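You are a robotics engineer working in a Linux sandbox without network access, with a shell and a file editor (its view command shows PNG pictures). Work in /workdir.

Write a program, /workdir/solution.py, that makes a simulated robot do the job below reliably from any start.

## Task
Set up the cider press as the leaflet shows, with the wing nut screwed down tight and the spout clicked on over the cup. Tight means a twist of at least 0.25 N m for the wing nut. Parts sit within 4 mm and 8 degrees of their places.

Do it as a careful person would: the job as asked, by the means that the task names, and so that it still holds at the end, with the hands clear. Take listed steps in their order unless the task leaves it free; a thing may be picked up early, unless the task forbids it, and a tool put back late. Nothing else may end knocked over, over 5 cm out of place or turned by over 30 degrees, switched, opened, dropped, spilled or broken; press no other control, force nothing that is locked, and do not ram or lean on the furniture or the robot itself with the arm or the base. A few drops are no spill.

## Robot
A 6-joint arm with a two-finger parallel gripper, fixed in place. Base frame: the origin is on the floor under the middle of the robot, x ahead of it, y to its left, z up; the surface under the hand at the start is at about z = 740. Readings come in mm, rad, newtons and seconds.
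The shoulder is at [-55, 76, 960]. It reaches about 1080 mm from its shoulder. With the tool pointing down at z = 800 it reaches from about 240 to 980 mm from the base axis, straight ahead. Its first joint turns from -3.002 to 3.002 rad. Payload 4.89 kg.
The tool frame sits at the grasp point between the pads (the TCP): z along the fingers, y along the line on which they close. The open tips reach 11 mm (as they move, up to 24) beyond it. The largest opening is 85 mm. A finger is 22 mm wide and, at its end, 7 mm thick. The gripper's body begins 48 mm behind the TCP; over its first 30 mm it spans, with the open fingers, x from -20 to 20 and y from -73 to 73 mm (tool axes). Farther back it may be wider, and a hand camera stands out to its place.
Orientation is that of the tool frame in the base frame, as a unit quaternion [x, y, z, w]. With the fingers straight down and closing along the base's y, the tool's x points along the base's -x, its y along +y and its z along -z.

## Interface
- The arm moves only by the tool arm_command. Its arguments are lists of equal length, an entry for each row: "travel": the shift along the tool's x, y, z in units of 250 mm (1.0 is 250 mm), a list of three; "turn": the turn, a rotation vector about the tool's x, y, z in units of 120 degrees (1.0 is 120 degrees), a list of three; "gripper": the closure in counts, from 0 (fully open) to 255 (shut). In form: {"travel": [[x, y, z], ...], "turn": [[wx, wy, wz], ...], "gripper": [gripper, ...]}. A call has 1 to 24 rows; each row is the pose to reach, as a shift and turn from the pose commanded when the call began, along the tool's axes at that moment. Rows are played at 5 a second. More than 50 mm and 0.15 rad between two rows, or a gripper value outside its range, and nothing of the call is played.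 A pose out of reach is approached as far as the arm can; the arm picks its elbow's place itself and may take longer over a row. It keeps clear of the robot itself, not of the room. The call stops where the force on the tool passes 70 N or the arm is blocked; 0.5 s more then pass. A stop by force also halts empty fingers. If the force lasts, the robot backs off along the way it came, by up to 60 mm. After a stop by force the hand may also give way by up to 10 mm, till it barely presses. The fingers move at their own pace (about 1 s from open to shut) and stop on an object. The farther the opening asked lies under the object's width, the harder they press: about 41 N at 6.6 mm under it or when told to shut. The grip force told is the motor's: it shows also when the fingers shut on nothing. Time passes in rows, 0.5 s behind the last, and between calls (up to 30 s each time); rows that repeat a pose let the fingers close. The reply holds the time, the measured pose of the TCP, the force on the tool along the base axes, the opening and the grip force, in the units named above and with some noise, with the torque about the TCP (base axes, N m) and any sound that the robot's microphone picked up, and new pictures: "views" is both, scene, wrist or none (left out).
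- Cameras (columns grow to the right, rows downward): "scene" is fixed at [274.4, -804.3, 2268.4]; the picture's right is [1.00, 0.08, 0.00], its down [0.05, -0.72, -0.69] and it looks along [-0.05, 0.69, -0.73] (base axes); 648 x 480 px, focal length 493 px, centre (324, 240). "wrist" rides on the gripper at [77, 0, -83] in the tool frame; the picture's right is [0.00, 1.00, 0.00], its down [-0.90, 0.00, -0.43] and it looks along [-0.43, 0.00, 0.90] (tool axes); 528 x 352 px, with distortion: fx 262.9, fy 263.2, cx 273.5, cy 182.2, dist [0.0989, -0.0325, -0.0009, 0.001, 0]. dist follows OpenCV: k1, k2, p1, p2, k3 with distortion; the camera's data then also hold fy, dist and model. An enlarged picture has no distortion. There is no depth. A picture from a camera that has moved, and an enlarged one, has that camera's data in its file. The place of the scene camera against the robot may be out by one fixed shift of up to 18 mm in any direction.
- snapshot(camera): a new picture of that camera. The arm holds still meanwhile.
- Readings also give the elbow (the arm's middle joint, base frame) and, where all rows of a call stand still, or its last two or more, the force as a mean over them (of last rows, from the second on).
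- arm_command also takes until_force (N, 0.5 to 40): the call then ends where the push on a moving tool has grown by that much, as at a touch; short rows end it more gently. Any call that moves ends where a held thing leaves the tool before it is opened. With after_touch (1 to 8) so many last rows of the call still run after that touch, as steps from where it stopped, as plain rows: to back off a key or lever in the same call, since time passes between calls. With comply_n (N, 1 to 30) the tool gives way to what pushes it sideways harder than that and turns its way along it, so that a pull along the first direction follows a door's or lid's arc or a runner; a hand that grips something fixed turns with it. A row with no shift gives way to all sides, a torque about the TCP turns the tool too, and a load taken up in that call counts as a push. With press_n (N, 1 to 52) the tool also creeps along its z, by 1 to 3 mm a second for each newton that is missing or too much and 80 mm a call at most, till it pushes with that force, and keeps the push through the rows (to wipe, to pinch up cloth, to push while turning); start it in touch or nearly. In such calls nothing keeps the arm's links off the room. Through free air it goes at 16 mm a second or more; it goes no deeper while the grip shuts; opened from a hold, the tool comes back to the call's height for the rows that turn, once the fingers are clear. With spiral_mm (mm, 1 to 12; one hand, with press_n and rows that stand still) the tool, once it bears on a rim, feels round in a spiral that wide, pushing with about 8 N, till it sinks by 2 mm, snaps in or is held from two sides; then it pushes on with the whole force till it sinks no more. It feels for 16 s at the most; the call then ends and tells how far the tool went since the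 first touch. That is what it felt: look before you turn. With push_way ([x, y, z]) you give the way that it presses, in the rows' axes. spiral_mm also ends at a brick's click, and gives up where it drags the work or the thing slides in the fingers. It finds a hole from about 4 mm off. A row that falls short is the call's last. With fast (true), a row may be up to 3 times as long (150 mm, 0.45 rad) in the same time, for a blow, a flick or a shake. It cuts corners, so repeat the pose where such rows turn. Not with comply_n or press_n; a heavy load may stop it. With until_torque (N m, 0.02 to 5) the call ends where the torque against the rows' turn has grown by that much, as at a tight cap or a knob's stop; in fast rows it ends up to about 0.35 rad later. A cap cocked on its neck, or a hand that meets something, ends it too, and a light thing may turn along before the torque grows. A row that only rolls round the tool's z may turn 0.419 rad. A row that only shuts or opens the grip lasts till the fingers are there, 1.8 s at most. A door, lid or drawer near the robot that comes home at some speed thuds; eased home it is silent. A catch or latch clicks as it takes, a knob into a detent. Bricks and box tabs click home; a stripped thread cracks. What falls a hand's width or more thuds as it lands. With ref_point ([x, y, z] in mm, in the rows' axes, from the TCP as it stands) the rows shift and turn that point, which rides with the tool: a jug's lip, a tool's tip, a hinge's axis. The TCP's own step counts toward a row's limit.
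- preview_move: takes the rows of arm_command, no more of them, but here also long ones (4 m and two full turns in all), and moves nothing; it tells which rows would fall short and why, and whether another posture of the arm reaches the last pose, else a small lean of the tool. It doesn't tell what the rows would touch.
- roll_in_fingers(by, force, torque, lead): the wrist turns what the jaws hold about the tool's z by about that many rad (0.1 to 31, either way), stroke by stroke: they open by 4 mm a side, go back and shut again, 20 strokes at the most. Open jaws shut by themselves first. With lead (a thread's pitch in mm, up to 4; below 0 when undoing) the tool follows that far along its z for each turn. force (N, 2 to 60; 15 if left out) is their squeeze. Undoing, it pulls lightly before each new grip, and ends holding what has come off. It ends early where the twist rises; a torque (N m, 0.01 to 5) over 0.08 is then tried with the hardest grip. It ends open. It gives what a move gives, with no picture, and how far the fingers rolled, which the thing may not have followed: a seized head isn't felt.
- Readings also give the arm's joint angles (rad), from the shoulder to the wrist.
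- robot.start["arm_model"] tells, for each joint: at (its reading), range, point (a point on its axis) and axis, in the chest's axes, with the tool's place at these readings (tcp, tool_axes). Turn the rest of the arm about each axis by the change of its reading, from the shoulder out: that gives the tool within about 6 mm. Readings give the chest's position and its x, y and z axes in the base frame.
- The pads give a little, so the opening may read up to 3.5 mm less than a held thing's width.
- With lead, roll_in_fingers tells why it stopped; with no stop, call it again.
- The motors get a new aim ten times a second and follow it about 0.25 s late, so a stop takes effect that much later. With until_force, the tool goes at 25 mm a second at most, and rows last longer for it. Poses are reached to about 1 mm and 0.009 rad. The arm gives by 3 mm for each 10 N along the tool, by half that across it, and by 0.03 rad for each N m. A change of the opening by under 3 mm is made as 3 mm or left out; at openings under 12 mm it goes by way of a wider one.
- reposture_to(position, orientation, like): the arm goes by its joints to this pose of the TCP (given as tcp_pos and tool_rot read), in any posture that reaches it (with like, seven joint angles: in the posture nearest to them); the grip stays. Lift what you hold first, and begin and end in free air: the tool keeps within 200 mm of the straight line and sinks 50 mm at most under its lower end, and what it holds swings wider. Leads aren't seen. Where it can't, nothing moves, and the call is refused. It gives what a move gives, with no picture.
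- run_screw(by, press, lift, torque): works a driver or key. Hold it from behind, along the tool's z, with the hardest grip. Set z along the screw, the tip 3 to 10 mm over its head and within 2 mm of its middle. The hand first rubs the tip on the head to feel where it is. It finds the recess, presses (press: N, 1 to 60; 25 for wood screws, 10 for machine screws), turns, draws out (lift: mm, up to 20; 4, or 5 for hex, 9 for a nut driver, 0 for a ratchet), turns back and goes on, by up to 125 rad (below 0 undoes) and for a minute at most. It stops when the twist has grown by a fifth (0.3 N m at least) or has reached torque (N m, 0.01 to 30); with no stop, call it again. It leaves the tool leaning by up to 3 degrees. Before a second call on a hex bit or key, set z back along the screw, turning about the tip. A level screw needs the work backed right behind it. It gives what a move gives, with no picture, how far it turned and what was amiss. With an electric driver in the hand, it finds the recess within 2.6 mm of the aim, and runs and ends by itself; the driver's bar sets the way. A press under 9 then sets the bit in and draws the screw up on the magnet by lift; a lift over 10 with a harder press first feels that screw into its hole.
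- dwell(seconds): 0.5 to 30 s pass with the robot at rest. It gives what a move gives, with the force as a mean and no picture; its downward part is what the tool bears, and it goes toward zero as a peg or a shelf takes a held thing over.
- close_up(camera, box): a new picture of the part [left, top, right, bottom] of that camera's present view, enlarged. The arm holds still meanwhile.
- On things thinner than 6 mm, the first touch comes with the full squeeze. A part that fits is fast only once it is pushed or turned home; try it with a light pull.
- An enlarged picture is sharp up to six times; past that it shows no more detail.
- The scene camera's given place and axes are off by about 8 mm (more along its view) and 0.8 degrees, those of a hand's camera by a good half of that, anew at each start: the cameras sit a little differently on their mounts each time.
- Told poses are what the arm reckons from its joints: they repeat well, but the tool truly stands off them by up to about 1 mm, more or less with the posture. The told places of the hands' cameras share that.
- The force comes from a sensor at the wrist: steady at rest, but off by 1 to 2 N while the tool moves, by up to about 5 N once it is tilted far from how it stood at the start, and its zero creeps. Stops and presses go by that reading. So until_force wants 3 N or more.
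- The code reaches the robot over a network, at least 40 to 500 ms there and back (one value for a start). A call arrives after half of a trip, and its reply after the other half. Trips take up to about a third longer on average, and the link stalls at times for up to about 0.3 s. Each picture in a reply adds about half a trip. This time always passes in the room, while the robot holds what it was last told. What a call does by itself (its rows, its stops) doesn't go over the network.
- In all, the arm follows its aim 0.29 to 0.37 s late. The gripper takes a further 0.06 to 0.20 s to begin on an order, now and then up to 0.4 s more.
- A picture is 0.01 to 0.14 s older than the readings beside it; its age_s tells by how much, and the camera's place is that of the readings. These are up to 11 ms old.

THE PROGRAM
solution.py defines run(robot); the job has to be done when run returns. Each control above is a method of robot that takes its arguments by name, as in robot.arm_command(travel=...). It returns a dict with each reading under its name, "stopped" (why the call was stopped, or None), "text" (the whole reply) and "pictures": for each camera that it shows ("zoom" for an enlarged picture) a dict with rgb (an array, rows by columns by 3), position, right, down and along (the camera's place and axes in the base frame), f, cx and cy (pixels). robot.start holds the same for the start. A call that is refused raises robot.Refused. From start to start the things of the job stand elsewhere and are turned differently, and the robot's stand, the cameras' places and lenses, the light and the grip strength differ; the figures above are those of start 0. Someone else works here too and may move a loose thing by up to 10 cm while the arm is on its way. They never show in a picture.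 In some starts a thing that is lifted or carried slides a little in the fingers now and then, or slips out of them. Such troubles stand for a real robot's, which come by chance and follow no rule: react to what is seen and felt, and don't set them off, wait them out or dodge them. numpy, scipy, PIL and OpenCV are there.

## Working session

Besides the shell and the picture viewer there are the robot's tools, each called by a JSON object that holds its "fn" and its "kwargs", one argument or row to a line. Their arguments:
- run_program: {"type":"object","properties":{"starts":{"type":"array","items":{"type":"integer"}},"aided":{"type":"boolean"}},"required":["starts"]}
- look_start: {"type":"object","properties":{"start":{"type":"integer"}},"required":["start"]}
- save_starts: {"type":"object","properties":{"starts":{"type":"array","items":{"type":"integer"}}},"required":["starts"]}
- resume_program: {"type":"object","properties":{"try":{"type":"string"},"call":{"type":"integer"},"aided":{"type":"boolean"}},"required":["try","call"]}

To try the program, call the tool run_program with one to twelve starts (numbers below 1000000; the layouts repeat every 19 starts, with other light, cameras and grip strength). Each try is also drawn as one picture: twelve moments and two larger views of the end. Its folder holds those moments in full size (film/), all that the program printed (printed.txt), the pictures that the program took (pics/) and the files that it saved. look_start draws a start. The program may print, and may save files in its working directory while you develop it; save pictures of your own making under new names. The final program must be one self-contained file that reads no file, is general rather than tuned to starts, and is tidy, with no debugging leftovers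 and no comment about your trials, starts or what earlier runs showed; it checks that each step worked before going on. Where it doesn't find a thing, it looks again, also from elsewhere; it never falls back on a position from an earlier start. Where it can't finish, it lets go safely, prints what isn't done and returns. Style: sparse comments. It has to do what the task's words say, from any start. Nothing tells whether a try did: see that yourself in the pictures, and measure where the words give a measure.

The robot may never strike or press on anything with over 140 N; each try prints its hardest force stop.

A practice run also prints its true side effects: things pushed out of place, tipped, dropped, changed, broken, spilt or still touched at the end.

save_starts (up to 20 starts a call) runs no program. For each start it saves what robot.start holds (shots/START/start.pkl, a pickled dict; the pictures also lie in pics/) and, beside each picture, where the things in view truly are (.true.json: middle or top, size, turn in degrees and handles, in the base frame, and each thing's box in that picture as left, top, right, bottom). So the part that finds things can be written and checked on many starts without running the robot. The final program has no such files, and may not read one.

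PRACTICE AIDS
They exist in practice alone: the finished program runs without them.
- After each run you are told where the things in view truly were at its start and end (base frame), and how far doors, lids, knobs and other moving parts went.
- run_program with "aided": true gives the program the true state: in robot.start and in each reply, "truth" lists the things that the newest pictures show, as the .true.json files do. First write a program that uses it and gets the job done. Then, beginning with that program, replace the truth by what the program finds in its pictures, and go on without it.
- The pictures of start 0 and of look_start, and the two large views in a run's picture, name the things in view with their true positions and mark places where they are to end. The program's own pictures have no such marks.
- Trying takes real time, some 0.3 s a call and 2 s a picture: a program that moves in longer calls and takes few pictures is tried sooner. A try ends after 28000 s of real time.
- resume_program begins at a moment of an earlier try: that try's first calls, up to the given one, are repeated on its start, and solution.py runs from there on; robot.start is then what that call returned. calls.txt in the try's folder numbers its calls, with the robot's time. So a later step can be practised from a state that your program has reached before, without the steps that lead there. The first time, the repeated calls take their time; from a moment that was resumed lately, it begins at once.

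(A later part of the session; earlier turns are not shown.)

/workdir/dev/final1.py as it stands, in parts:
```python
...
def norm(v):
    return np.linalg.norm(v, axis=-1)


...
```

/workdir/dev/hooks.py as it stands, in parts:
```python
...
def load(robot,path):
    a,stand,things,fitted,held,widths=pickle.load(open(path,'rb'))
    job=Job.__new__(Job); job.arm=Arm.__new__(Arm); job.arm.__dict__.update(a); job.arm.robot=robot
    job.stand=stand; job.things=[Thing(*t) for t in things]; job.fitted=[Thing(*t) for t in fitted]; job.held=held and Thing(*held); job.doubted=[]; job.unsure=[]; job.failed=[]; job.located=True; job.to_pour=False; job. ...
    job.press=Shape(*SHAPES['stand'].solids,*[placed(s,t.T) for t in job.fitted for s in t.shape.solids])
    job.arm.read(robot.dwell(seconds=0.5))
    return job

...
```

{"fn": "run_program", "kwargs": {
  "starts": [116,117,118,119,120,121,122,123,124,125,126,127]
}}

```text
start 116: the program ran to its end; ended at 1058 s after 499 calls; force stops 0; side effects: none; picture: runs/046_start116/film.png
truly, at the start (base frame, mm): cider press stand middle [649.0, 352.0, 852.0], turned -45.0 degrees; drain plate middle [456.0, 449.0, 756.0], turned -45.0 degrees; apple pulp basket middle [447.0, 617.0, 783.0], turned -45.0 degrees; half board middle [853.0, 264.0, 760.0], turned -45.0 degrees; half board middle [949.0, 167.0, 760.0], turned -45.0 degrees; press block middle [725.0, 198.0, 757.0], turned 45.0 degrees; press block middle [759.0, 164.0, 757.0], turned 45.0 degrees; press block middle [968.0, 38.0, 751.0], turned 33.0 degrees; press block middle [835.0, 115.0, 757.0], turned 56.0 degrees; pressure plate middle [907.0, 80.0, 756.0], turned -45.0 degrees; cider cup middle [564.0, 529.0, 766.0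], turned -45.0 degrees; wing nut middle [815.0, -56.0, 756.0], turned -160.0 degrees; juice spout middle [370.0, 553.0, 758.0], turned 132.0 degrees; painted tray middle [447.0, 540.0, 747.0], turned -45.0 degrees
truly, at the end (base frame, mm): cider press stand middle [649.0, 352.0, 852.0], turned -45.0 degrees; drain plate middle [674.0, 377.0, 818.0], turned -45.0 degrees; apple pulp basket middle [674.0, 376.0, 849.0], turned -45.0 degrees; half board middle [696.0, 398.0, 885.0], turned -45.0 degrees; half board middle [652.0, 355.0, 885.0], turned 135.0 degrees; press block middle [691.0, 394.0, 916.0], turned 134.0 degrees; press block middle [658.0, 394.0, 902.0], turned 44.0 degrees; press block middle [656.0, 360.0, 916.0], turned -46.0 degrees; press block middle [691.0, 359.0, 902.0], turned -136.0 degrees; pressure plate middle [674.0, 376.0, 937.0], turned -121.0 degrees; cider cup middle [587.0, 289.0, 774.0], turned -75.0 degrees; wing nut middle [673.0, 376.0, 961.0], turned 160.0 degrees; juice spout middle [603.0, 307.0, 816.0], turned -45.0 degrees; painted tray middle [836.0, 151.0, 747.0], turned -45.0 degrees; painted tray middle [447.0, 540.0, 747.0], turned -45.0 degrees
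The cider press is set up.

start 117: the program ran to its end; ended at 1260 s after 604 calls; force stops 0; side effects: none; picture: runs/046_start117/film.png
truly, at the start (base frame, mm): cider press stand middle [755.0, 246.0, 852.0], turned -45.0 degrees; drain plate middle [562.0, 343.0, 756.0], turned -45.0 degrees; apple pulp basket middle [554.0, 511.0, 783.0], turned -45.0 degrees; half board middle [959.0, 157.0, 760.0], turned -45.0 degrees; half board middle [1055.0, 61.0, 760.0], turned -45.0 degrees; press block middle [832.0, 92.0, 757.0], turned 45.0 degrees; press block middle [866.0, 58.0, 757.0], turned 45.0 degrees; press block middle [899.0, 24.0, 757.0], turned 45.0 degrees; press block middle [933.0, -10.0, 757.0], turned 45.0 degrees; pressure plate middle [1013.0, -26.0, 756.0], turned -45.0 degrees; cider cup middle [670.0, 423.0, 766.0], turned -45.0 degrees; wing nut middle [899.0, -127.0, 757.0], turned -11.0 degrees; juice spout middle [435.0, 473.0, 758.0], turned 145.0 degrees; painted tray middle [554.0, 433.0, 747.0], turned -45.0 degrees
truly, at the end (base frame, mm): cider press stand middle [755.0, 246.0, 852.0], turned -45.0 degrees; drain plate middle [779.0, 270.0, 818.0], turned -30.0 degrees; apple pulp basket middle [779.0, 270.0, 849.0], turned -45.0 degrees; half board middle [758.0, 250.0, 885.0], turned 135.0 degrees; half board middle [801.0, 292.0, 885.0], turned -45.0 degrees; press block middle [797.0, 288.0, 916.0], turned -45.0 degrees; press block middle [763.0, 288.0, 902.0], turned 45.0 degrees; press block middle [763.0, 253.0, 916.0], turned 136.0 degrees; press block middle [796.0, 254.0, 902.0], turned 45.0 degrees; pressure plate middle [780.0, 271.0, 937.0], turned 1.0 degrees; cider cup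 middle [692.0, 183.0, 774.0], turned -75.0 degrees; wing nut middle [779.0, 270.0, 961.0], turned -17.0 degrees; juice spout middle [710.0, 201.0, 816.0], turned -45.0 degrees; painted tray middle [554.0, 433.0, 747.0], turned -45.0 degrees; painted tray middle [943.0, 45.0, 747.0], turned -45.0 degrees; cider press leaflet middle [999.0, 463.0, 873.0], turned -49.0 degrees
The cider press is set up.

start 118: the program ran to its end; ended at 1033 s after 521 calls; force stops 0; side effects: none; picture: runs/046_start118/film.png
truly, at the start (base frame, mm): cider press stand middle [614.0, 317.0, 852.0], turned -45.0 degrees; drain plate middle [404.0, 413.0, 756.0], turned -41.0 degrees; apple pulp basket middle [385.0, 581.0, 783.0], turned -41.0 degrees; half board middle [818.0, 228.0, 760.0], turned -45.0 degrees; half board middle [914.0, 132.0, 760.0], turned -45.0 degrees; press block middle [689.0, 175.0, 757.0], turned -137.0 degrees; press block middle [703.0, 106.0, 757.0], turned -120.0 degrees; press block middle [817.0, -8.0, 757.0], turned 103.0 degrees; press block middle [792.0, 61.0, 757.0], turned 45.0 degrees; pressure plate middle [872.0, 45.0, 756.0], turned -45.0 degrees; cider cup middle [491.0, 504.0, 766.0], turned -41.0 degrees; wing nut middle [713.0, -34.0, 754.0], turned 4.0 degrees; juice spout middle [331.0, 490.0, 758.0], turned -180.0 degrees; painted tray middle [389.0, 503.0, 747.0], turned -41.0 degrees
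truly, at the end (base frame, mm): cider press stand middle [614.0, 317.0, 852.0], turned -45.0 degrees; drain plate middle [638.0, 340.0, 818.0], turned -39.0 degrees; apple pulp basket middle [638.0, 340.0, 849.0], turned -45.0 degrees; half board middle [660.0, 362.0, 885.0], turned -45.0 degrees; half board middle [617.0, 319.0, 885.0], turned 135.0 degrees; press block middle [622.0, 324.0, 916.0], turned -45.0 degrees; press block middle [655.0, 357.0, 916.0], turned -45.0 degrees; press block middle [655.0, 323.0, 902.0], turned -135.0 degrees; press block middle [622.0, 357.0, 902.0], turned 45.0 degrees; pressure plate middle [639.0, 340.0, 937.0], turned 45.0 degrees; cider cup middle [551.0, 254.0, 774.0], turned -71.0 degrees; wing nut middle [638.0, 341.0, 961.0], turned -15.0 degrees; juice spout middle [568.0, 271.0, 816.0], turned -45.0 degrees; painted tray middle [801.0, 115.0, 747.0], turned -45.0 degrees; painted tray middle [390.0, 503.0, 747.0], turned -41.0 degrees
The cider press is set up.

start 119: the program ran to its end; ended at 1130 s after 507 calls; force stops 0; side effects: none; picture: runs/046_start119/film.png
truly, at the start (base frame, mm): cider press stand middle [684.0, 175.0, 852.0], turned -45.0 degrees; drain plate middle [471.0, 254.0, 756.0], turned -45.0 degrees; apple pulp basket middle [463.0, 422.0, 783.0], turned -45.0 degrees; half board middle [888.0, 87.0, 760.0], turned -45.0 degrees; half board middle [985.0, -9.0, 760.0], turned -45.0 degrees; press block middle [761.0, 21.0, 757.0], turned 45.0 degrees; press block middle [795.0, -13.0, 757.0], turned 45.0 degrees; press block middle [904.0, -239.0, 751.0], turned -136.0 degrees; press block middle [893.0, -13.0, 757.0], turned 131.0 degrees; pressure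 plate middle [943.0, -97.0, 756.0], turned -45.0 degrees; cider cup middle [585.0, 364.0, 766.0], turned 117.0 degrees; wing nut middle [989.0, -153.0, 754.0], turned 48.0 degrees; juice spout middle [359.0, 327.0, 758.0], turned -92.0 degrees; painted tray middle [463.0, 345.0, 747.0], turned -45.0 degrees; cider press leaflet middle [896.0, 434.0, 873.0], turned -50.0 degrees
truly, at the end (base frame, mm): cider press stand middle [684.0, 176.0, 852.0], turned -45.0 degrees; drain plate middle [709.0, 200.0, 818.0], turned -75.0 degrees; apple pulp basket middle [709.0, 200.0, 849.0], turned -45.0 degrees; half board middle [687.0, 178.0, 885.0], turned 135.0 degrees; half board middle [729.0, 221.0, 885.0], turned -45.0 degrees; press block middle [692.0, 216.0, 902.0], turned 44.0 degrees; press block middle [726.0, 216.0, 916.0], turned 135.0 degrees; press block middle [692.0, 182.0, 916.0], turned -45.0 degrees; press block middle [726.0, 182.0, 902.0], turned -135.0 degrees; pressure plate middle [709.0, 200.0, 937.0], turned 45.0 degrees; cider cup middle [621.0, 112.0, 774.0], turned 117.0 degrees; wing nut middle [708.0, 200.0, 961.0], turned 132.0 degrees; juice spout middle [639.0, 130.0, 816.0], turned -45.0 degrees; painted tray middle [463.0, 345.0, 747.0], turned -45.0 degrees; painted tray middle [872.0, -26.0, 747.0], turned -45.0 degrees
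The cider press is set up.

start 120: the program ran to its end; ended at 1015 s after 489 calls; force stops 0; side effects: none; picture: runs/046_start120/film.png
truly, at the start (base frame, mm): cider press stand middle [614.0, 175.0, 852.0], turned -45.0 degrees; drain plate middle [421.0, 272.0, 756.0], turned -45.0 degrees; apple pulp basket middle [412.0, 441.0, 783.0], turned -45.0 degrees; half board middle [818.0, 87.0, 760.0], turned -45.0 degrees; half board middle [914.0, -10.0, 760.0], turned -45.0 degrees; press block middle [690.0, 21.0, 757.0], turned 45.0 degrees; press block middle [724.0, -13.0, 757.0], turned 45.0 degrees; press block middle [744.0, -91.0, 757.0], turned -133.0 degrees; press block middle [997.0, -72.0, 751.0], turned -126.0 degrees; pressure plate middle [872.0, -97.0, 756.0], turned -45.0 degrees; cider cup middle [529.0, 352.0, 766.0], turned -45.0 degrees; wing nut middle [757.0, -198.0, 754.0], turned -28.0 degrees; juice spout middle [257.0, 368.0, 758.0], turned -152.0 degrees; painted tray middle [412.0, 363.0, 747.0], turned -45.0 degrees
truly, at the end (base frame, mm): cider press stand middle [614.0, 175.0, 852.0], turned -45.0 degrees; drain plate middle [638.0, 200.0, 818.0], turned -90.0 degrees; apple pulp basket middle [639.0, 200.0, 849.0], turned -45.0 degrees; half board middle [661.0, 221.0, 885.0], turned -45.0 degrees; half board middle [617.0, 179.0, 885.0], turned 135.0 degrees; press block middle [656.0, 217.0, 916.0], turned 135.0 degrees; press block middle [622.0, 217.0, 902.0], turned 45.0 degrees; press block middle [655.0, 183.0, 902.0], turned 45.0 degrees; press block middle [622.0, 183.0, 916.0], turned -45.0 degrees; pressure plate middle [639.0, 200.0, 937.0], turned 44.0 degrees; cider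 cup middle [551.0, 112.0, 774.0], turned -45.0 degrees; wing nut middle [638.0, 200.0, 961.0], turned -50.0 degrees; juice spout middle [568.0, 130.0, 816.0], turned -45.0 degrees; painted tray middle [801.0, -26.0, 747.0], turned -45.0 degrees; painted tray middle [412.0, 363.0, 747.0], turned -45.0 degrees
The cider press is set up.

start 121: the program ran to its end; ended at 1175 s after 488 calls; force stops 0; side effects: none; picture: runs/046_start121/film.png
truly, at the start (base frame, mm): cider press stand middle [578.0, 282.0, 852.0], turned -45.0 degrees; drain plate middle [385.0, 378.0, 756.0], turned -45.0 degrees; apple pulp basket middle [377.0, 547.0, 783.0], turned -45.0 degrees; half board middle [782.0, 193.0, 760.0], turned -45.0 degrees; half board middle [845.0, 104.0, 760.0], turned 23.0 degrees; press block middle [655.0, 127.0, 757.0], turned 45.0 degrees; press block middle [689.0, 93.0, 757.0], turned 45.0 degrees; press block middle [723.0, 60.0, 757.0], turned 45.0 degrees; press block middle [647.0, -19.0, 751.0], turned -45.0 degrees; pressure plate middle [785.0, -32.0, 756.0], turned 135.0 degrees; cider cup middle [493.0, 458.0, 766.0], turned -45.0 degrees; wing nut middle [781.0, -138.0, 757.0], turned -63.0 degrees; juice spout middle [265.0, 435.0, 758.0], turned -11.0 degrees; painted tray middle [766.0, 80.0, 747.0], turned -45.0 degrees
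truly, at the end (base frame, mm): cider press stand middle [578.0, 282.0, 852.0], turned -45.0 degrees; drain plate middle [602.0, 306.0, 818.0], turned -16.0 degrees; apple pulp basket middle [603.0, 305.0, 849.0], turned -45.0 degrees; half board middle [624.0, 326.0, 885.0], turned -45.0 degrees; half board middle [581.0, 284.0, 885.0], turned 135.0 degrees; press block middle [619.0, 322.0, 916.0], turned 133.0 degrees; press block middle [585.0, 323.0, 902.0], turned 44.0 degrees; press block middle [619.0, 288.0, 902.0], turned -136.0 degrees; press block middle [584.0, 289.0, 916.0], turned -46.0 degrees; pressure plate middle [602.0, 305.0, 937.0], turned -137.0 degrees; cider cup middle [516.0, 218.0, 774.0], turned -75.0 degrees; wing nut middle [603.0, 306.0, 961.0], turned -20.0 degrees; juice spout middle [533.0, 236.0, 816.0], turned -45.0 degrees; painted tray middle [377.0, 469.0, 747.0], turned -45.0 degrees; painted tray middle [766.0, 80.0, 747.0], turned -45.0 degrees
The cider press is set up.

start 122: the program ran to its end; ended at 1021 s after 487 calls; force stops 0; side effects: none; picture: runs/046_start122/film.png
truly, at the start (base frame, mm): cider press stand middle [578.0, 211.0, 852.0], turned -45.0 degrees; drain plate middle [385.0, 308.0, 756.0], turned -45.0 degrees; apple pulp basket middle [377.0, 476.0, 783.0], turned -45.0 degrees; half board middle [782.0, 122.0, 760.0], turned -45.0 degrees; half board middle [879.0, 26.0, 760.0], turned -45.0 degrees; press block middle [655.0, 57.0, 757.0], turned 45.0 degrees; press block middle [689.0, 23.0, 757.0], turned 45.0 degrees; press block middle [758.0, 8.0, 757.0], turned 37.0 degrees; press block middle [757.0, -45.0, 757.0], turned 45.0 degrees; pressure plate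 middle [837.0, -62.0, 756.0], turned -45.0 degrees; cider cup middle [494.0, 387.0, 766.0], turned -45.0 degrees; wing nut middle [743.0, -181.0, 754.0], turned -66.0 degrees; juice spout middle [290.0, 419.0, 758.0], turned -115.0 degrees; painted tray middle [377.0, 398.0, 747.0], turned -45.0 degrees
truly, at the end (base frame, mm): cider press stand middle [578.0, 211.0, 852.0], turned -45.0 degrees; drain plate middle [602.0, 235.0, 818.0], turned -100.0 degrees; apple pulp basket middle [602.0, 234.0, 849.0], turned -45.0 degrees; half board middle [623.0, 256.0, 885.0], turned -45.0 degrees; half board middle [580.0, 213.0, 885.0], turned 135.0 degrees; press block middle [585.0, 217.0, 916.0], turned -45.0 degrees; press block middle [586.0, 252.0, 902.0], turned -135.0 degrees; press block middle [619.0, 252.0, 916.0], turned 135.0 degrees; press block middle [619.0, 218.0, 902.0], turned 45.0 degrees; pressure plate middle [603.0, 235.0, 937.0], turned 45.0 degrees; cider cup middle [515.0, 147.0, 774.0], turned -76.0 degrees; wing nut middle [602.0, 235.0, 961.0], turned -16.0 degrees; juice spout middle [533.0, 165.0, 816.0], turned -45.0 degrees; painted tray middle [377.0, 398.0, 747.0], turned -45.0 degrees; painted tray middle [766.0, 9.0, 747.0], turned -45.0 degrees
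The cider press is set up.

start 123: the program ran to its end; ended at 1085 s after 527 calls; force stops 0; side effects: none; picture: runs/046_start123/film.png
truly, at the start (base frame, mm): cider press stand middle [578.0, 352.0, 852.0], turned -45.0 degrees; drain plate middle [385.0, 449.0, 756.0], turned -45.0 degrees; apple pulp basket middle [377.0, 617.0, 783.0], turned -45.0 degrees; half board middle [782.0, 264.0, 760.0], turned -45.0 degrees; half board middle [879.0, 167.0, 760.0], turned -45.0 degrees; press block middle [655.0, 198.0, 757.0], turned 45.0 degrees; press block middle [689.0, 164.0, 757.0], turned 45.0 degrees; press block middle [723.0, 130.0, 757.0], turned 45.0 degrees; press block middle [757.0, 96.0, 757.0], turned 45.0 degrees; pressure plate middle [836.0, 80.0, 756.0], turned -45.0 degrees; cider cup middle [493.0, 529.0, 766.0], turned -45.0 degrees; wing nut middle [803.0, -48.0, 757.0], turned 125.0 degrees; juice spout middle [311.0, 511.0, 758.0], turned -76.0 degrees
truly, at the end (base frame, mm): cider press stand middle [617.0, 419.0, 852.0], turned -47.0 degrees; drain plate middle [643.0, 442.0, 818.0], turned -63.0 degrees; apple pulp basket middle [643.0, 442.0, 849.0], turned -47.0 degrees; half board middle [665.0, 463.0, 885.0], turned -47.0 degrees; half board middle [620.0, 421.0, 885.0], turned 132.0 degrees; press block middle [626.0, 425.0, 916.0], turned -47.0 degrees; press block middle [660.0, 459.0, 916.0], turned 133.0 degrees; press block middle [659.0, 424.0, 902.0], turned 43.0 degrees; press block middle [627.0, 460.0, 902.0], turned 43.0 degrees; pressure plate middle [643.0, 442.0, 937.0], turned 43.0 degrees; cider cup middle [551.0, 359.0, 774.0], turned -78.0 degrees; wing nut middle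 [642.0, 442.0, 961.0], turned 159.0 degrees; juice spout middle [569.0, 375.0, 816.0], turned -48.0 degrees; painted tray middle [377.0, 540.0, 747.0], turned -45.0 degrees; cider press leaflet middle [805.0, 629.0, 873.0], turned -50.0 degrees; painted tray middle [766.0, 151.0, 747.0], turned -45.0 degrees
The cider press is set up.

start 124: the program ran to its end; ended at 947 s after 491 calls; force stops 0; side effects: none; picture: runs/046_start124/film.png
truly, at the start (base frame, mm): cider press stand middle [614.0, 388.0, 852.0], turned -45.0 degrees; drain plate middle [421.0, 484.0, 756.0], turned -45.0 degrees; apple pulp basket middle [412.0, 653.0, 783.0], turned -45.0 degrees; half board middle [818.0, 299.0, 760.0], turned -45.0 degrees; half board middle [914.0, 203.0, 760.0], turned -45.0 degrees; press block middle [690.0, 233.0, 757.0], turned 45.0 degrees; press block middle [699.0, 178.0, 757.0], turned 48.0 degrees; press block middle [720.0, 41.0, 751.0], turned -35.0 degrees; press block middle [792.0, 132.0, 757.0], turned 45.0 degrees; pressure plate middle [872.0, 115.0, 756.0], turned -45.0 degrees; cider cup middle [529.0, 564.0, 766.0], turned -45.0 degrees; wing nut middle [809.0, -26.0, 754.0], turned -55.0 degrees; juice spout middle [324.0, 553.0, 758.0], turned -50.0 degrees; painted tray middle [801.0, 186.0, 747.0], turned -45.0 degrees
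truly, at the end (base frame, mm): cider press stand middle [614.0, 388.0, 852.0], turned -45.0 degrees; drain plate middle [638.0, 412.0, 818.0], turned -75.0 degrees; apple pulp basket middle [639.0, 411.0, 849.0], turned -45.0 degrees; half board middle [660.0, 432.0, 885.0], turned -45.0 degrees; half board middle [617.0, 390.0, 885.0], turned 135.0 degrees; press block middle [622.0, 394.0, 916.0], turned -45.0 degrees; press block middle [656.0, 428.0, 916.0], turned -45.0 degrees; press block middle [656.0, 395.0, 902.0], turned 45.0 degrees; press block middle [622.0, 429.0, 902.0], turned 45.0 degrees; pressure plate middle [639.0, 411.0, 937.0], turned 45.0 degrees; cider cup middle [551.0, 324.0, 774.0], turned -90.0 degrees; wing nut middle [638.0, 412.0, 961.0], turned -5.0 degrees; juice spout middle [568.0, 342.0, 816.0], turned -45.0 degrees; painted tray middle [801.0, 186.0, 747.0], turned -45.0 degrees; painted tray middle [412.0, 575.0, 747.0], turned -45.0 degrees; cider press leaflet middle [875.0, 593.0, 873.0], turned -44.0 degrees
The cider press is set up.

start 125: the program ran to its end; ended at 1091 s after 511 calls; force stops 0; side effects: none; picture: runs/046_start125/film.png
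truly, at the start (base frame, mm): cider press stand middle [649.0, 282.0, 852.0], turned -45.0 degrees; drain plate middle [456.0, 378.0, 756.0], turned -45.0 degrees; apple pulp basket middle [447.0, 547.0, 783.0], turned -45.0 degrees; half board middle [853.0, 193.0, 760.0], turned -45.0 degrees; half board middle [949.0, 97.0, 760.0], turned -45.0 degrees; press block middle [725.0, 127.0, 757.0], turned 45.0 degrees; press block middle [636.0, 71.0, 751.0], turned 119.0 degrees; press block middle [806.0, 71.0, 757.0], turned -146.0 degrees; press block middle [827.0, 26.0, 757.0], turned 45.0 degrees; pressure plate middle [907.0, 9.0, 756.0], turned -45.0 degrees; cider cup middle [564.0, 458.0, 766.0], turned -45.0 degrees; wing nut middle [837.0, -66.0, 760.0], turned -155.0 degrees; juice spout middle [314.0, 496.0, 758.0], turned -46.0 degrees; painted tray middle [836.0, 80.0, 747.0], turned -45.0 degrees
truly, at the end (base frame, mm): cider press stand middle [649.0, 282.0, 852.0], turned -45.0 degrees; drain plate middle [674.0, 305.0, 818.0], turned -121.0 degrees; apple pulp basket middle [674.0, 306.0, 849.0], turned -45.0 degrees; half board middle [696.0, 327.0, 885.0], turned -45.0 degrees; half board middle [653.0, 284.0, 885.0], turned 135.0 degrees; press block middle [691.0, 323.0, 916.0], turned -44.0 degrees; press block middle [658.0, 288.0, 916.0], turned -45.0 degrees; press block middle [691.0, 289.0, 902.0], turned -135.0 degrees; press block middle [657.0, 323.0, 902.0], turned 45.0 degrees; pressure plate middle [674.0, 306.0, 937.0], turned 45.0 degrees; cider cup middle [587.0, 219.0, 774.0], turned -75.0 degrees; wing nut middle [673.0, 306.0, 961.0], turned 166.0 degrees; juice spout middle [604.0, 236.0, 816.0], turned -45.0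 degrees; painted tray middle [836.0, 80.0, 747.0], turned -45.0 degrees; painted tray middle [448.0, 469.0, 747.0], turned -45.0 degrees
The cider press is set up.

start 126: the program ran to its end; ended at 1123 s after 506 calls; force stops 0; side effects: none; picture: runs/046_start126/film.png
truly, at the start (base frame, mm): cider press stand middle [614.0, 388.0, 852.0], turned -45.0 degrees; drain plate middle [420.0, 553.0, 756.0], turned -50.0 degrees; apple pulp basket middle [427.0, 722.0, 783.0], turned -50.0 degrees; half board middle [818.0, 292.0, 760.0], turned -45.0 degrees; half board middle [914.0, 196.0, 760.0], turned -45.0 degrees; press block middle [690.0, 226.0, 757.0], turned 45.0 degrees; press block middle [724.0, 192.0, 757.0], turned 45.0 degrees; press block middle [832.0, 192.0, 757.0], turned 135.0 degrees; press block middle [777.0, -30.0, 751.0], turned 164.0 degrees; pressure plate middle [872.0, 108.0, 756.0], turned -45.0 degrees; cider cup middle [526.0, 650.0, 766.0], turned 142.0 degrees; wing nut middle [807.0, 49.0, 760.0], turned -45.0 degrees
truly, at the end (base frame, mm): cider press stand middle [613.0, 388.0, 852.0], turned -45.0 degrees; drain plate middle [638.0, 412.0, 818.0], turned -65.0 degrees; apple pulp basket middle [638.0, 413.0, 849.0], turned -45.0 degrees; half board middle [660.0, 434.0, 885.0], turned -45.0 degrees; half board middle [617.0, 391.0, 885.0], turned 135.0 degrees; press block middle [622.0, 430.0, 902.0], turned 45.0 degrees; press block middle [656.0, 429.0, 916.0], turned -45.0 degrees; press block middle [656.0, 396.0, 902.0], turned -135.0 degrees; press block middle [622.0, 396.0, 916.0], turned 135.0 degrees; pressure plate middle [638.0, 412.0, 937.0], turned 46.0 degrees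; cider cup middle [551.0, 325.0, 774.0], turned 97.0 degrees; wing nut middle [637.0, 412.0, 961.0], turned -1.0 degrees; juice spout middle [568.0, 342.0, 816.0], turned -45.0 degrees; painted tray middle [801.0, 179.0, 747.0], turned -45.0 degrees
The cider press is set up.

start 127: the program ran to its end; ended at 1174 s after 580 calls; force stops 0; side effects: none; picture: runs/046_start127/film.png
truly, at the start (base frame, mm): cider press stand middle [649.0, 423.0, 852.0], turned -45.0 degrees; drain plate middle [456.0, 520.0, 756.0], turned -45.0 degrees; apple pulp basket middle [447.0, 688.0, 783.0], turned -45.0 degrees; half board middle [853.0, 334.0, 760.0], turned -45.0 degrees; half board middle [949.0, 238.0, 760.0], turned -45.0 degrees; press block middle [725.0, 269.0, 757.0], turned 45.0 degrees; press block middle [738.0, 218.0, 757.0], turned 31.0 degrees; press block middle [793.0, 201.0, 757.0], turned 45.0 degrees; press block middle [827.0, 167.0, 757.0], turned 45.0 degrees; pressure plate middle [907.0, 151.0, 756.0], turned -45.0 degrees; cider cup middle [564.0, 600.0, 766.0], turned -45.0 degrees; wing nut middle [731.0, 99.0, 754.0], turned -73.0 degrees; juice spout middle [370.0, 628.0, 758.0], turned 135.0 degrees
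truly, at the end (base frame, mm): cider press stand middle [649.0, 423.0, 852.0], turned -45.0 degrees; drain plate middle [674.0, 448.0, 818.0], turned -45.0 degrees; apple pulp basket middle [674.0, 448.0, 849.0], turned -45.0 degrees; half board middle [695.0, 469.0, 885.0], turned -45.0 degrees; half board middle [651.0, 426.0, 885.0], turned 135.0 degrees; press block middle [690.0, 465.0, 916.0], turned 135.0 degrees; press block middle [656.0, 430.0, 916.0], turned -45.0 degrees; press block middle [691.0, 430.0, 902.0], turned 45.0 degrees; press block middle [657.0, 464.0, 902.0], turned 45.0 degrees; pressure plate middle [674.0, 447.0, 937.0], turned 46.0 degrees; cider cup middle [586.0, 360.0, 774.0], turned -86.0 degrees; wing nut middle [673.0, 447.0, 961.0], turned -1.0 degrees; juice spout middle [603.0, 377.0, 816.0], turned -45.0 degrees; painted tray middle [836.0, 221.0, 747.0], turned -45.0 degrees; painted tray middle [447.0, 610.0, 747.0], turned -45.0 degrees; cider press leaflet middle [867.0, 650.0, 873.0], turned -46.0 degrees
The cider press is set up.
```

```bash
cd /workdir; ls runs/046_start117 runs/046_start117/pics | head -30; head -5 runs/046_start117/calls.txt | cut -c1-400; sed -n 200,206p runs/046_start117/calls.txt | cut -c1-400; for r in runs/046*; do echo $r $(wc -l < $r/calls.txt) $(grep -ci 'left the tool' $r/calls.txt) $(grep -ci 'thud' $r/calls.txt) $(grep -ci 'snap\|click' $r/calls.txt); done
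```

```text
runs/046_start117:
calls.txt
film
film.png
pics
printed.txt
solution.py

runs/046_start117/pics:
000_scene.json
000_scene.png
000_wrist.json
000_wrist.png
002_zoom.json
002_zoom.png
003_zoom.json
003_zoom.png
006_zoom.json
006_zoom.png
010_zoom.json
010_zoom.png
014_zoom.json
014_zoom.png
017_zoom.json
017_zoom.png
022_zoom.json
022_zoom.png
026_zoom.json
026_zoom.png
029_zoom.json
1 3.1 s arm_command
2 3.2 s close_up
3 3.5 s close_up
4 8.7 s arm_command
5 8.8 s close_up
200 443.3 s arm_command
201 443.4 s close_up
202 446.6 s arm_command
203 446.7 s close_up
204 450.5 s arm_command
205 450.6 s close_up
206 457.0 s arm_command
runs/046_start116 499 0 0 0
runs/046_start117 604 0 0 0
runs/046_start118 521 0 0 0
runs/046_start119 507 0 0 0
runs/046_start120 489 0 0 0
runs/046_start121 488 0 0 0
runs/046_start122 487 0 0 0
runs/046_start123 527 0 0 0
runs/046_start124 491 0 0 0
runs/046_start125 511 0 0 0
runs/046_start126 506 0 0 0
runs/046_start127 580 0 0 0
```

View /workdir/runs/046_start123/film.png

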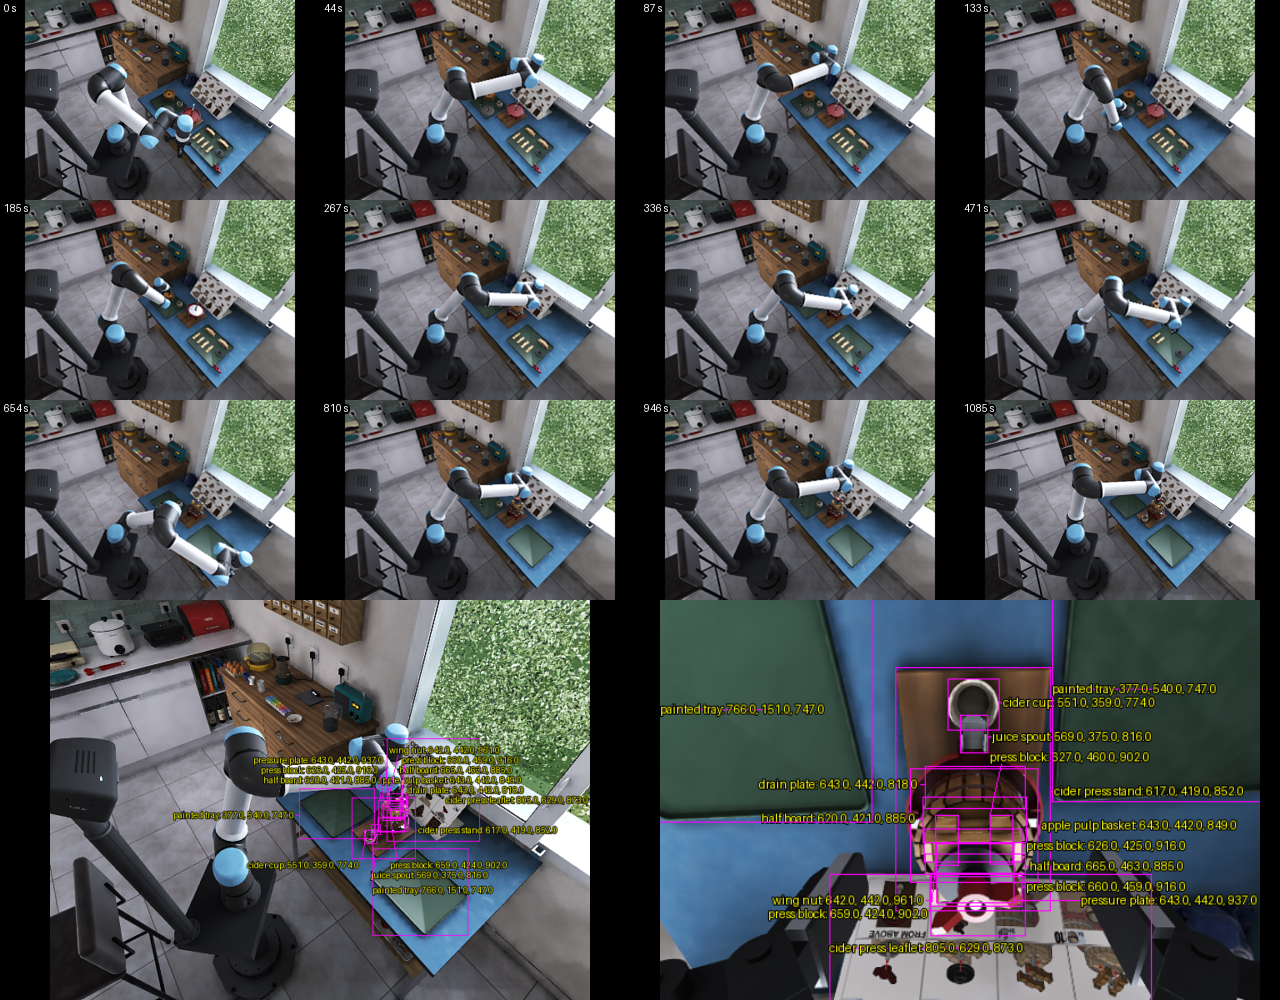

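```bash
cd /workdir; cat runs/046_start117/pics/002_zoom.json; echo; cat > /tmp/sights.py <<'E'
import glob,json,sys,numpy as np
for r in sorted(glob.glob('/workdir/runs/%s_*'%sys.argv[1])):
    fs=sorted(glob.glob(r+'/pics/*_zoom.json'),key=lambda f:int(f.split('/')[-1].split('_')[0]))
    C=[]
    for f in fs:
        j=json.load(open(f)); R=np.array([j['right'],j['down'],j['along']]).T
        d=R@np.array([(264-j['cx'])/j['f'],(176-j['cy'])/j['f'],1]); d/=np.linalg.norm(d)
        C.append((int(f.split('/')[-1].split('_')[0]),np.array(j['position']),d))
    out=[]; i=0
    while i<len(C)-2:
        P=np.array([c[1]+400*c[2] for c in C[i:i+3]]); E=np.array([c[1] for c in C[i:i+3]])
        if np.ptp(P,axis=0).max()<45 and min(np.linalg.norm(E[a]-E[b]) for a,b in((0,1),(1,2)))>40 and C[i][0]>25:
            out.append((C[i][0],P.mean(0).round().astype(int).tolist())); i+=3
        else: i+=1
    print(r.split('/')[-1],len(C),out)
E
python3 /tmp/sights.py 046; echo; python3 /tmp/sights.py 044; cat dev/sheet.py
```

```text
{"position": [620.7, 289.5, 1299.9], "right": [-0.3401, 0.9404, 0.0006], "down": [0.9139, 0.3303, 0.2361], "along": [0.2218, 0.0809, -0.9717], "f": 274.3, "cx": 273.0, "cy": 182.6, "age_s": 0.032}
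046_start116 88 []
046_start117 114 [(171, [558, 350, 759]), (231, [985, 57, 754]), (239, [970, 25, 756]), (253, [970, 24, 755]), (364, [899, 21, 754]), (371, [897, 19, 755])]
046_start118 94 [(95, [464, 513, 758]), (104, [422, 536, 806])]
046_start119 89 [(242, [791, -17, 755])]
046_start120 86 []
046_start121 84 []
046_start122 86 []
046_start123 93 [(30, [623, 425, 768])]
046_start124 86 []
046_start125 91 [(56, [455, 378, 756])]
046_start126 88 []
046_start127 115 [(213, [826, 177, 758]), (221, [827, 177, 758]), (228, [883, 238, 757]), (254, [843, 279, 756]), (262, [865, 239, 757]), (372, [886, 238, 756]), (379, [916, 206, 755])]

044_start104 90 []
044_start105 135 [(204, [769, 178, 755]), (212, [769, 165, 755]), (241, [405, 663, 761]), (355, [858, 200, 756]), (363, [842, 185, 754]), (393, [715, 180, 761]), (475, [691, 277, 755]), (481, [786, 235, 759]), (505, [786, 234, 759]), (535, [834, 218, 761]), (698, [525, 565, 766])]
044_start106 86 []
044_start107 84 []
044_start108 88 []
044_start109 84 []
044_start110 98 [(285, [706, 326, 757]), (293, [837, 379, 759])]
044_start111 84 []
044_start112 99 [(54, [455, 309, 758]), (537, [432, 436, 756]), (545, [423, 473, 758])]
044_start113 84 []
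044_start114 95 [(245, [723, 127, 756])]
044_start115 86 []
import sys,cv2,numpy as np,os
def sheet(files,out,cols=3,scale=1.0,gamma=1.0):
    l=[]
    for x in files:
        im=cv2.imread(x); im=cv2.resize(im,(int(528*scale),int(352*scale)),interpolation=cv2.INTER_CUBIC if scale>1 else cv2.INTER_AREA)
        im=(255*(im/255.)**gamma).astype(np.uint8)
        cv2.putText(im,os.path.basename(x)[:-4][:30],(3,14),0,0.5,(0,255,255),1); l.append(im)
    while len(l)%cols:l.append(l[0]*0)
    cv2.imwrite(out,np.vstack([np.hstack(l[i:i+cols]) for i in range(0,len(l),cols)]))
if __name__=='__main__':
    sheet(sys.argv[5:],sys.argv[1],int(sys.argv[2]),float(sys.argv[3]),float(sys.argv[4]))
```

```bash
cd /workdir; cat > /tmp/around.py <<'E'
import glob,sys,cv2,numpy as np
def row(start,call,before,after):
    fs=sorted(glob.glob('/workdir/runs/046_start%d/pics/*_zoom.png'%start),key=lambda f:int(f.split('/')[-1].split('_')[0]))
    i=[int(f.split('/')[-1].split('_')[0]) for f in fs].index(call)
    ims=[]
    for f in fs[i-before:i+after]:
        im=cv2.resize(cv2.imread(f),(300,200),interpolation=cv2.INTER_AREA); im=(255*(im/255.)**0.75).astype(np.uint8)
        cv2.putText(im,'%d:%s'%(start,f.split('/')[-1][:3]),(3,14),0,0.5,(0,255,255),1); ims.append(im)
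    return np.hstack(ims)
cv2.imwrite('/tmp/ev1.jpg',np.vstack([row(117,171,3,3),row(117,231,3,3),row(117,253,3,3),row(117,364,2,4),row(118,95,2,4),row(119,242,3,3)]))
cv2.imwrite('/tmp/ev2.jpg',np.vstack([row(125,56,3,3),row(127,213,2,4),row(127,228,1,5),row(127,254,2,4),row(127,372,2,4)]))
E
python3 /tmp/around.py; ls runs/046_start123/pics/*zoom.png | head -24 | xargs python3 dev/sheet.py /tmp/ev3.jpg 6 0.5 0.7
```

```text
(no output)
```

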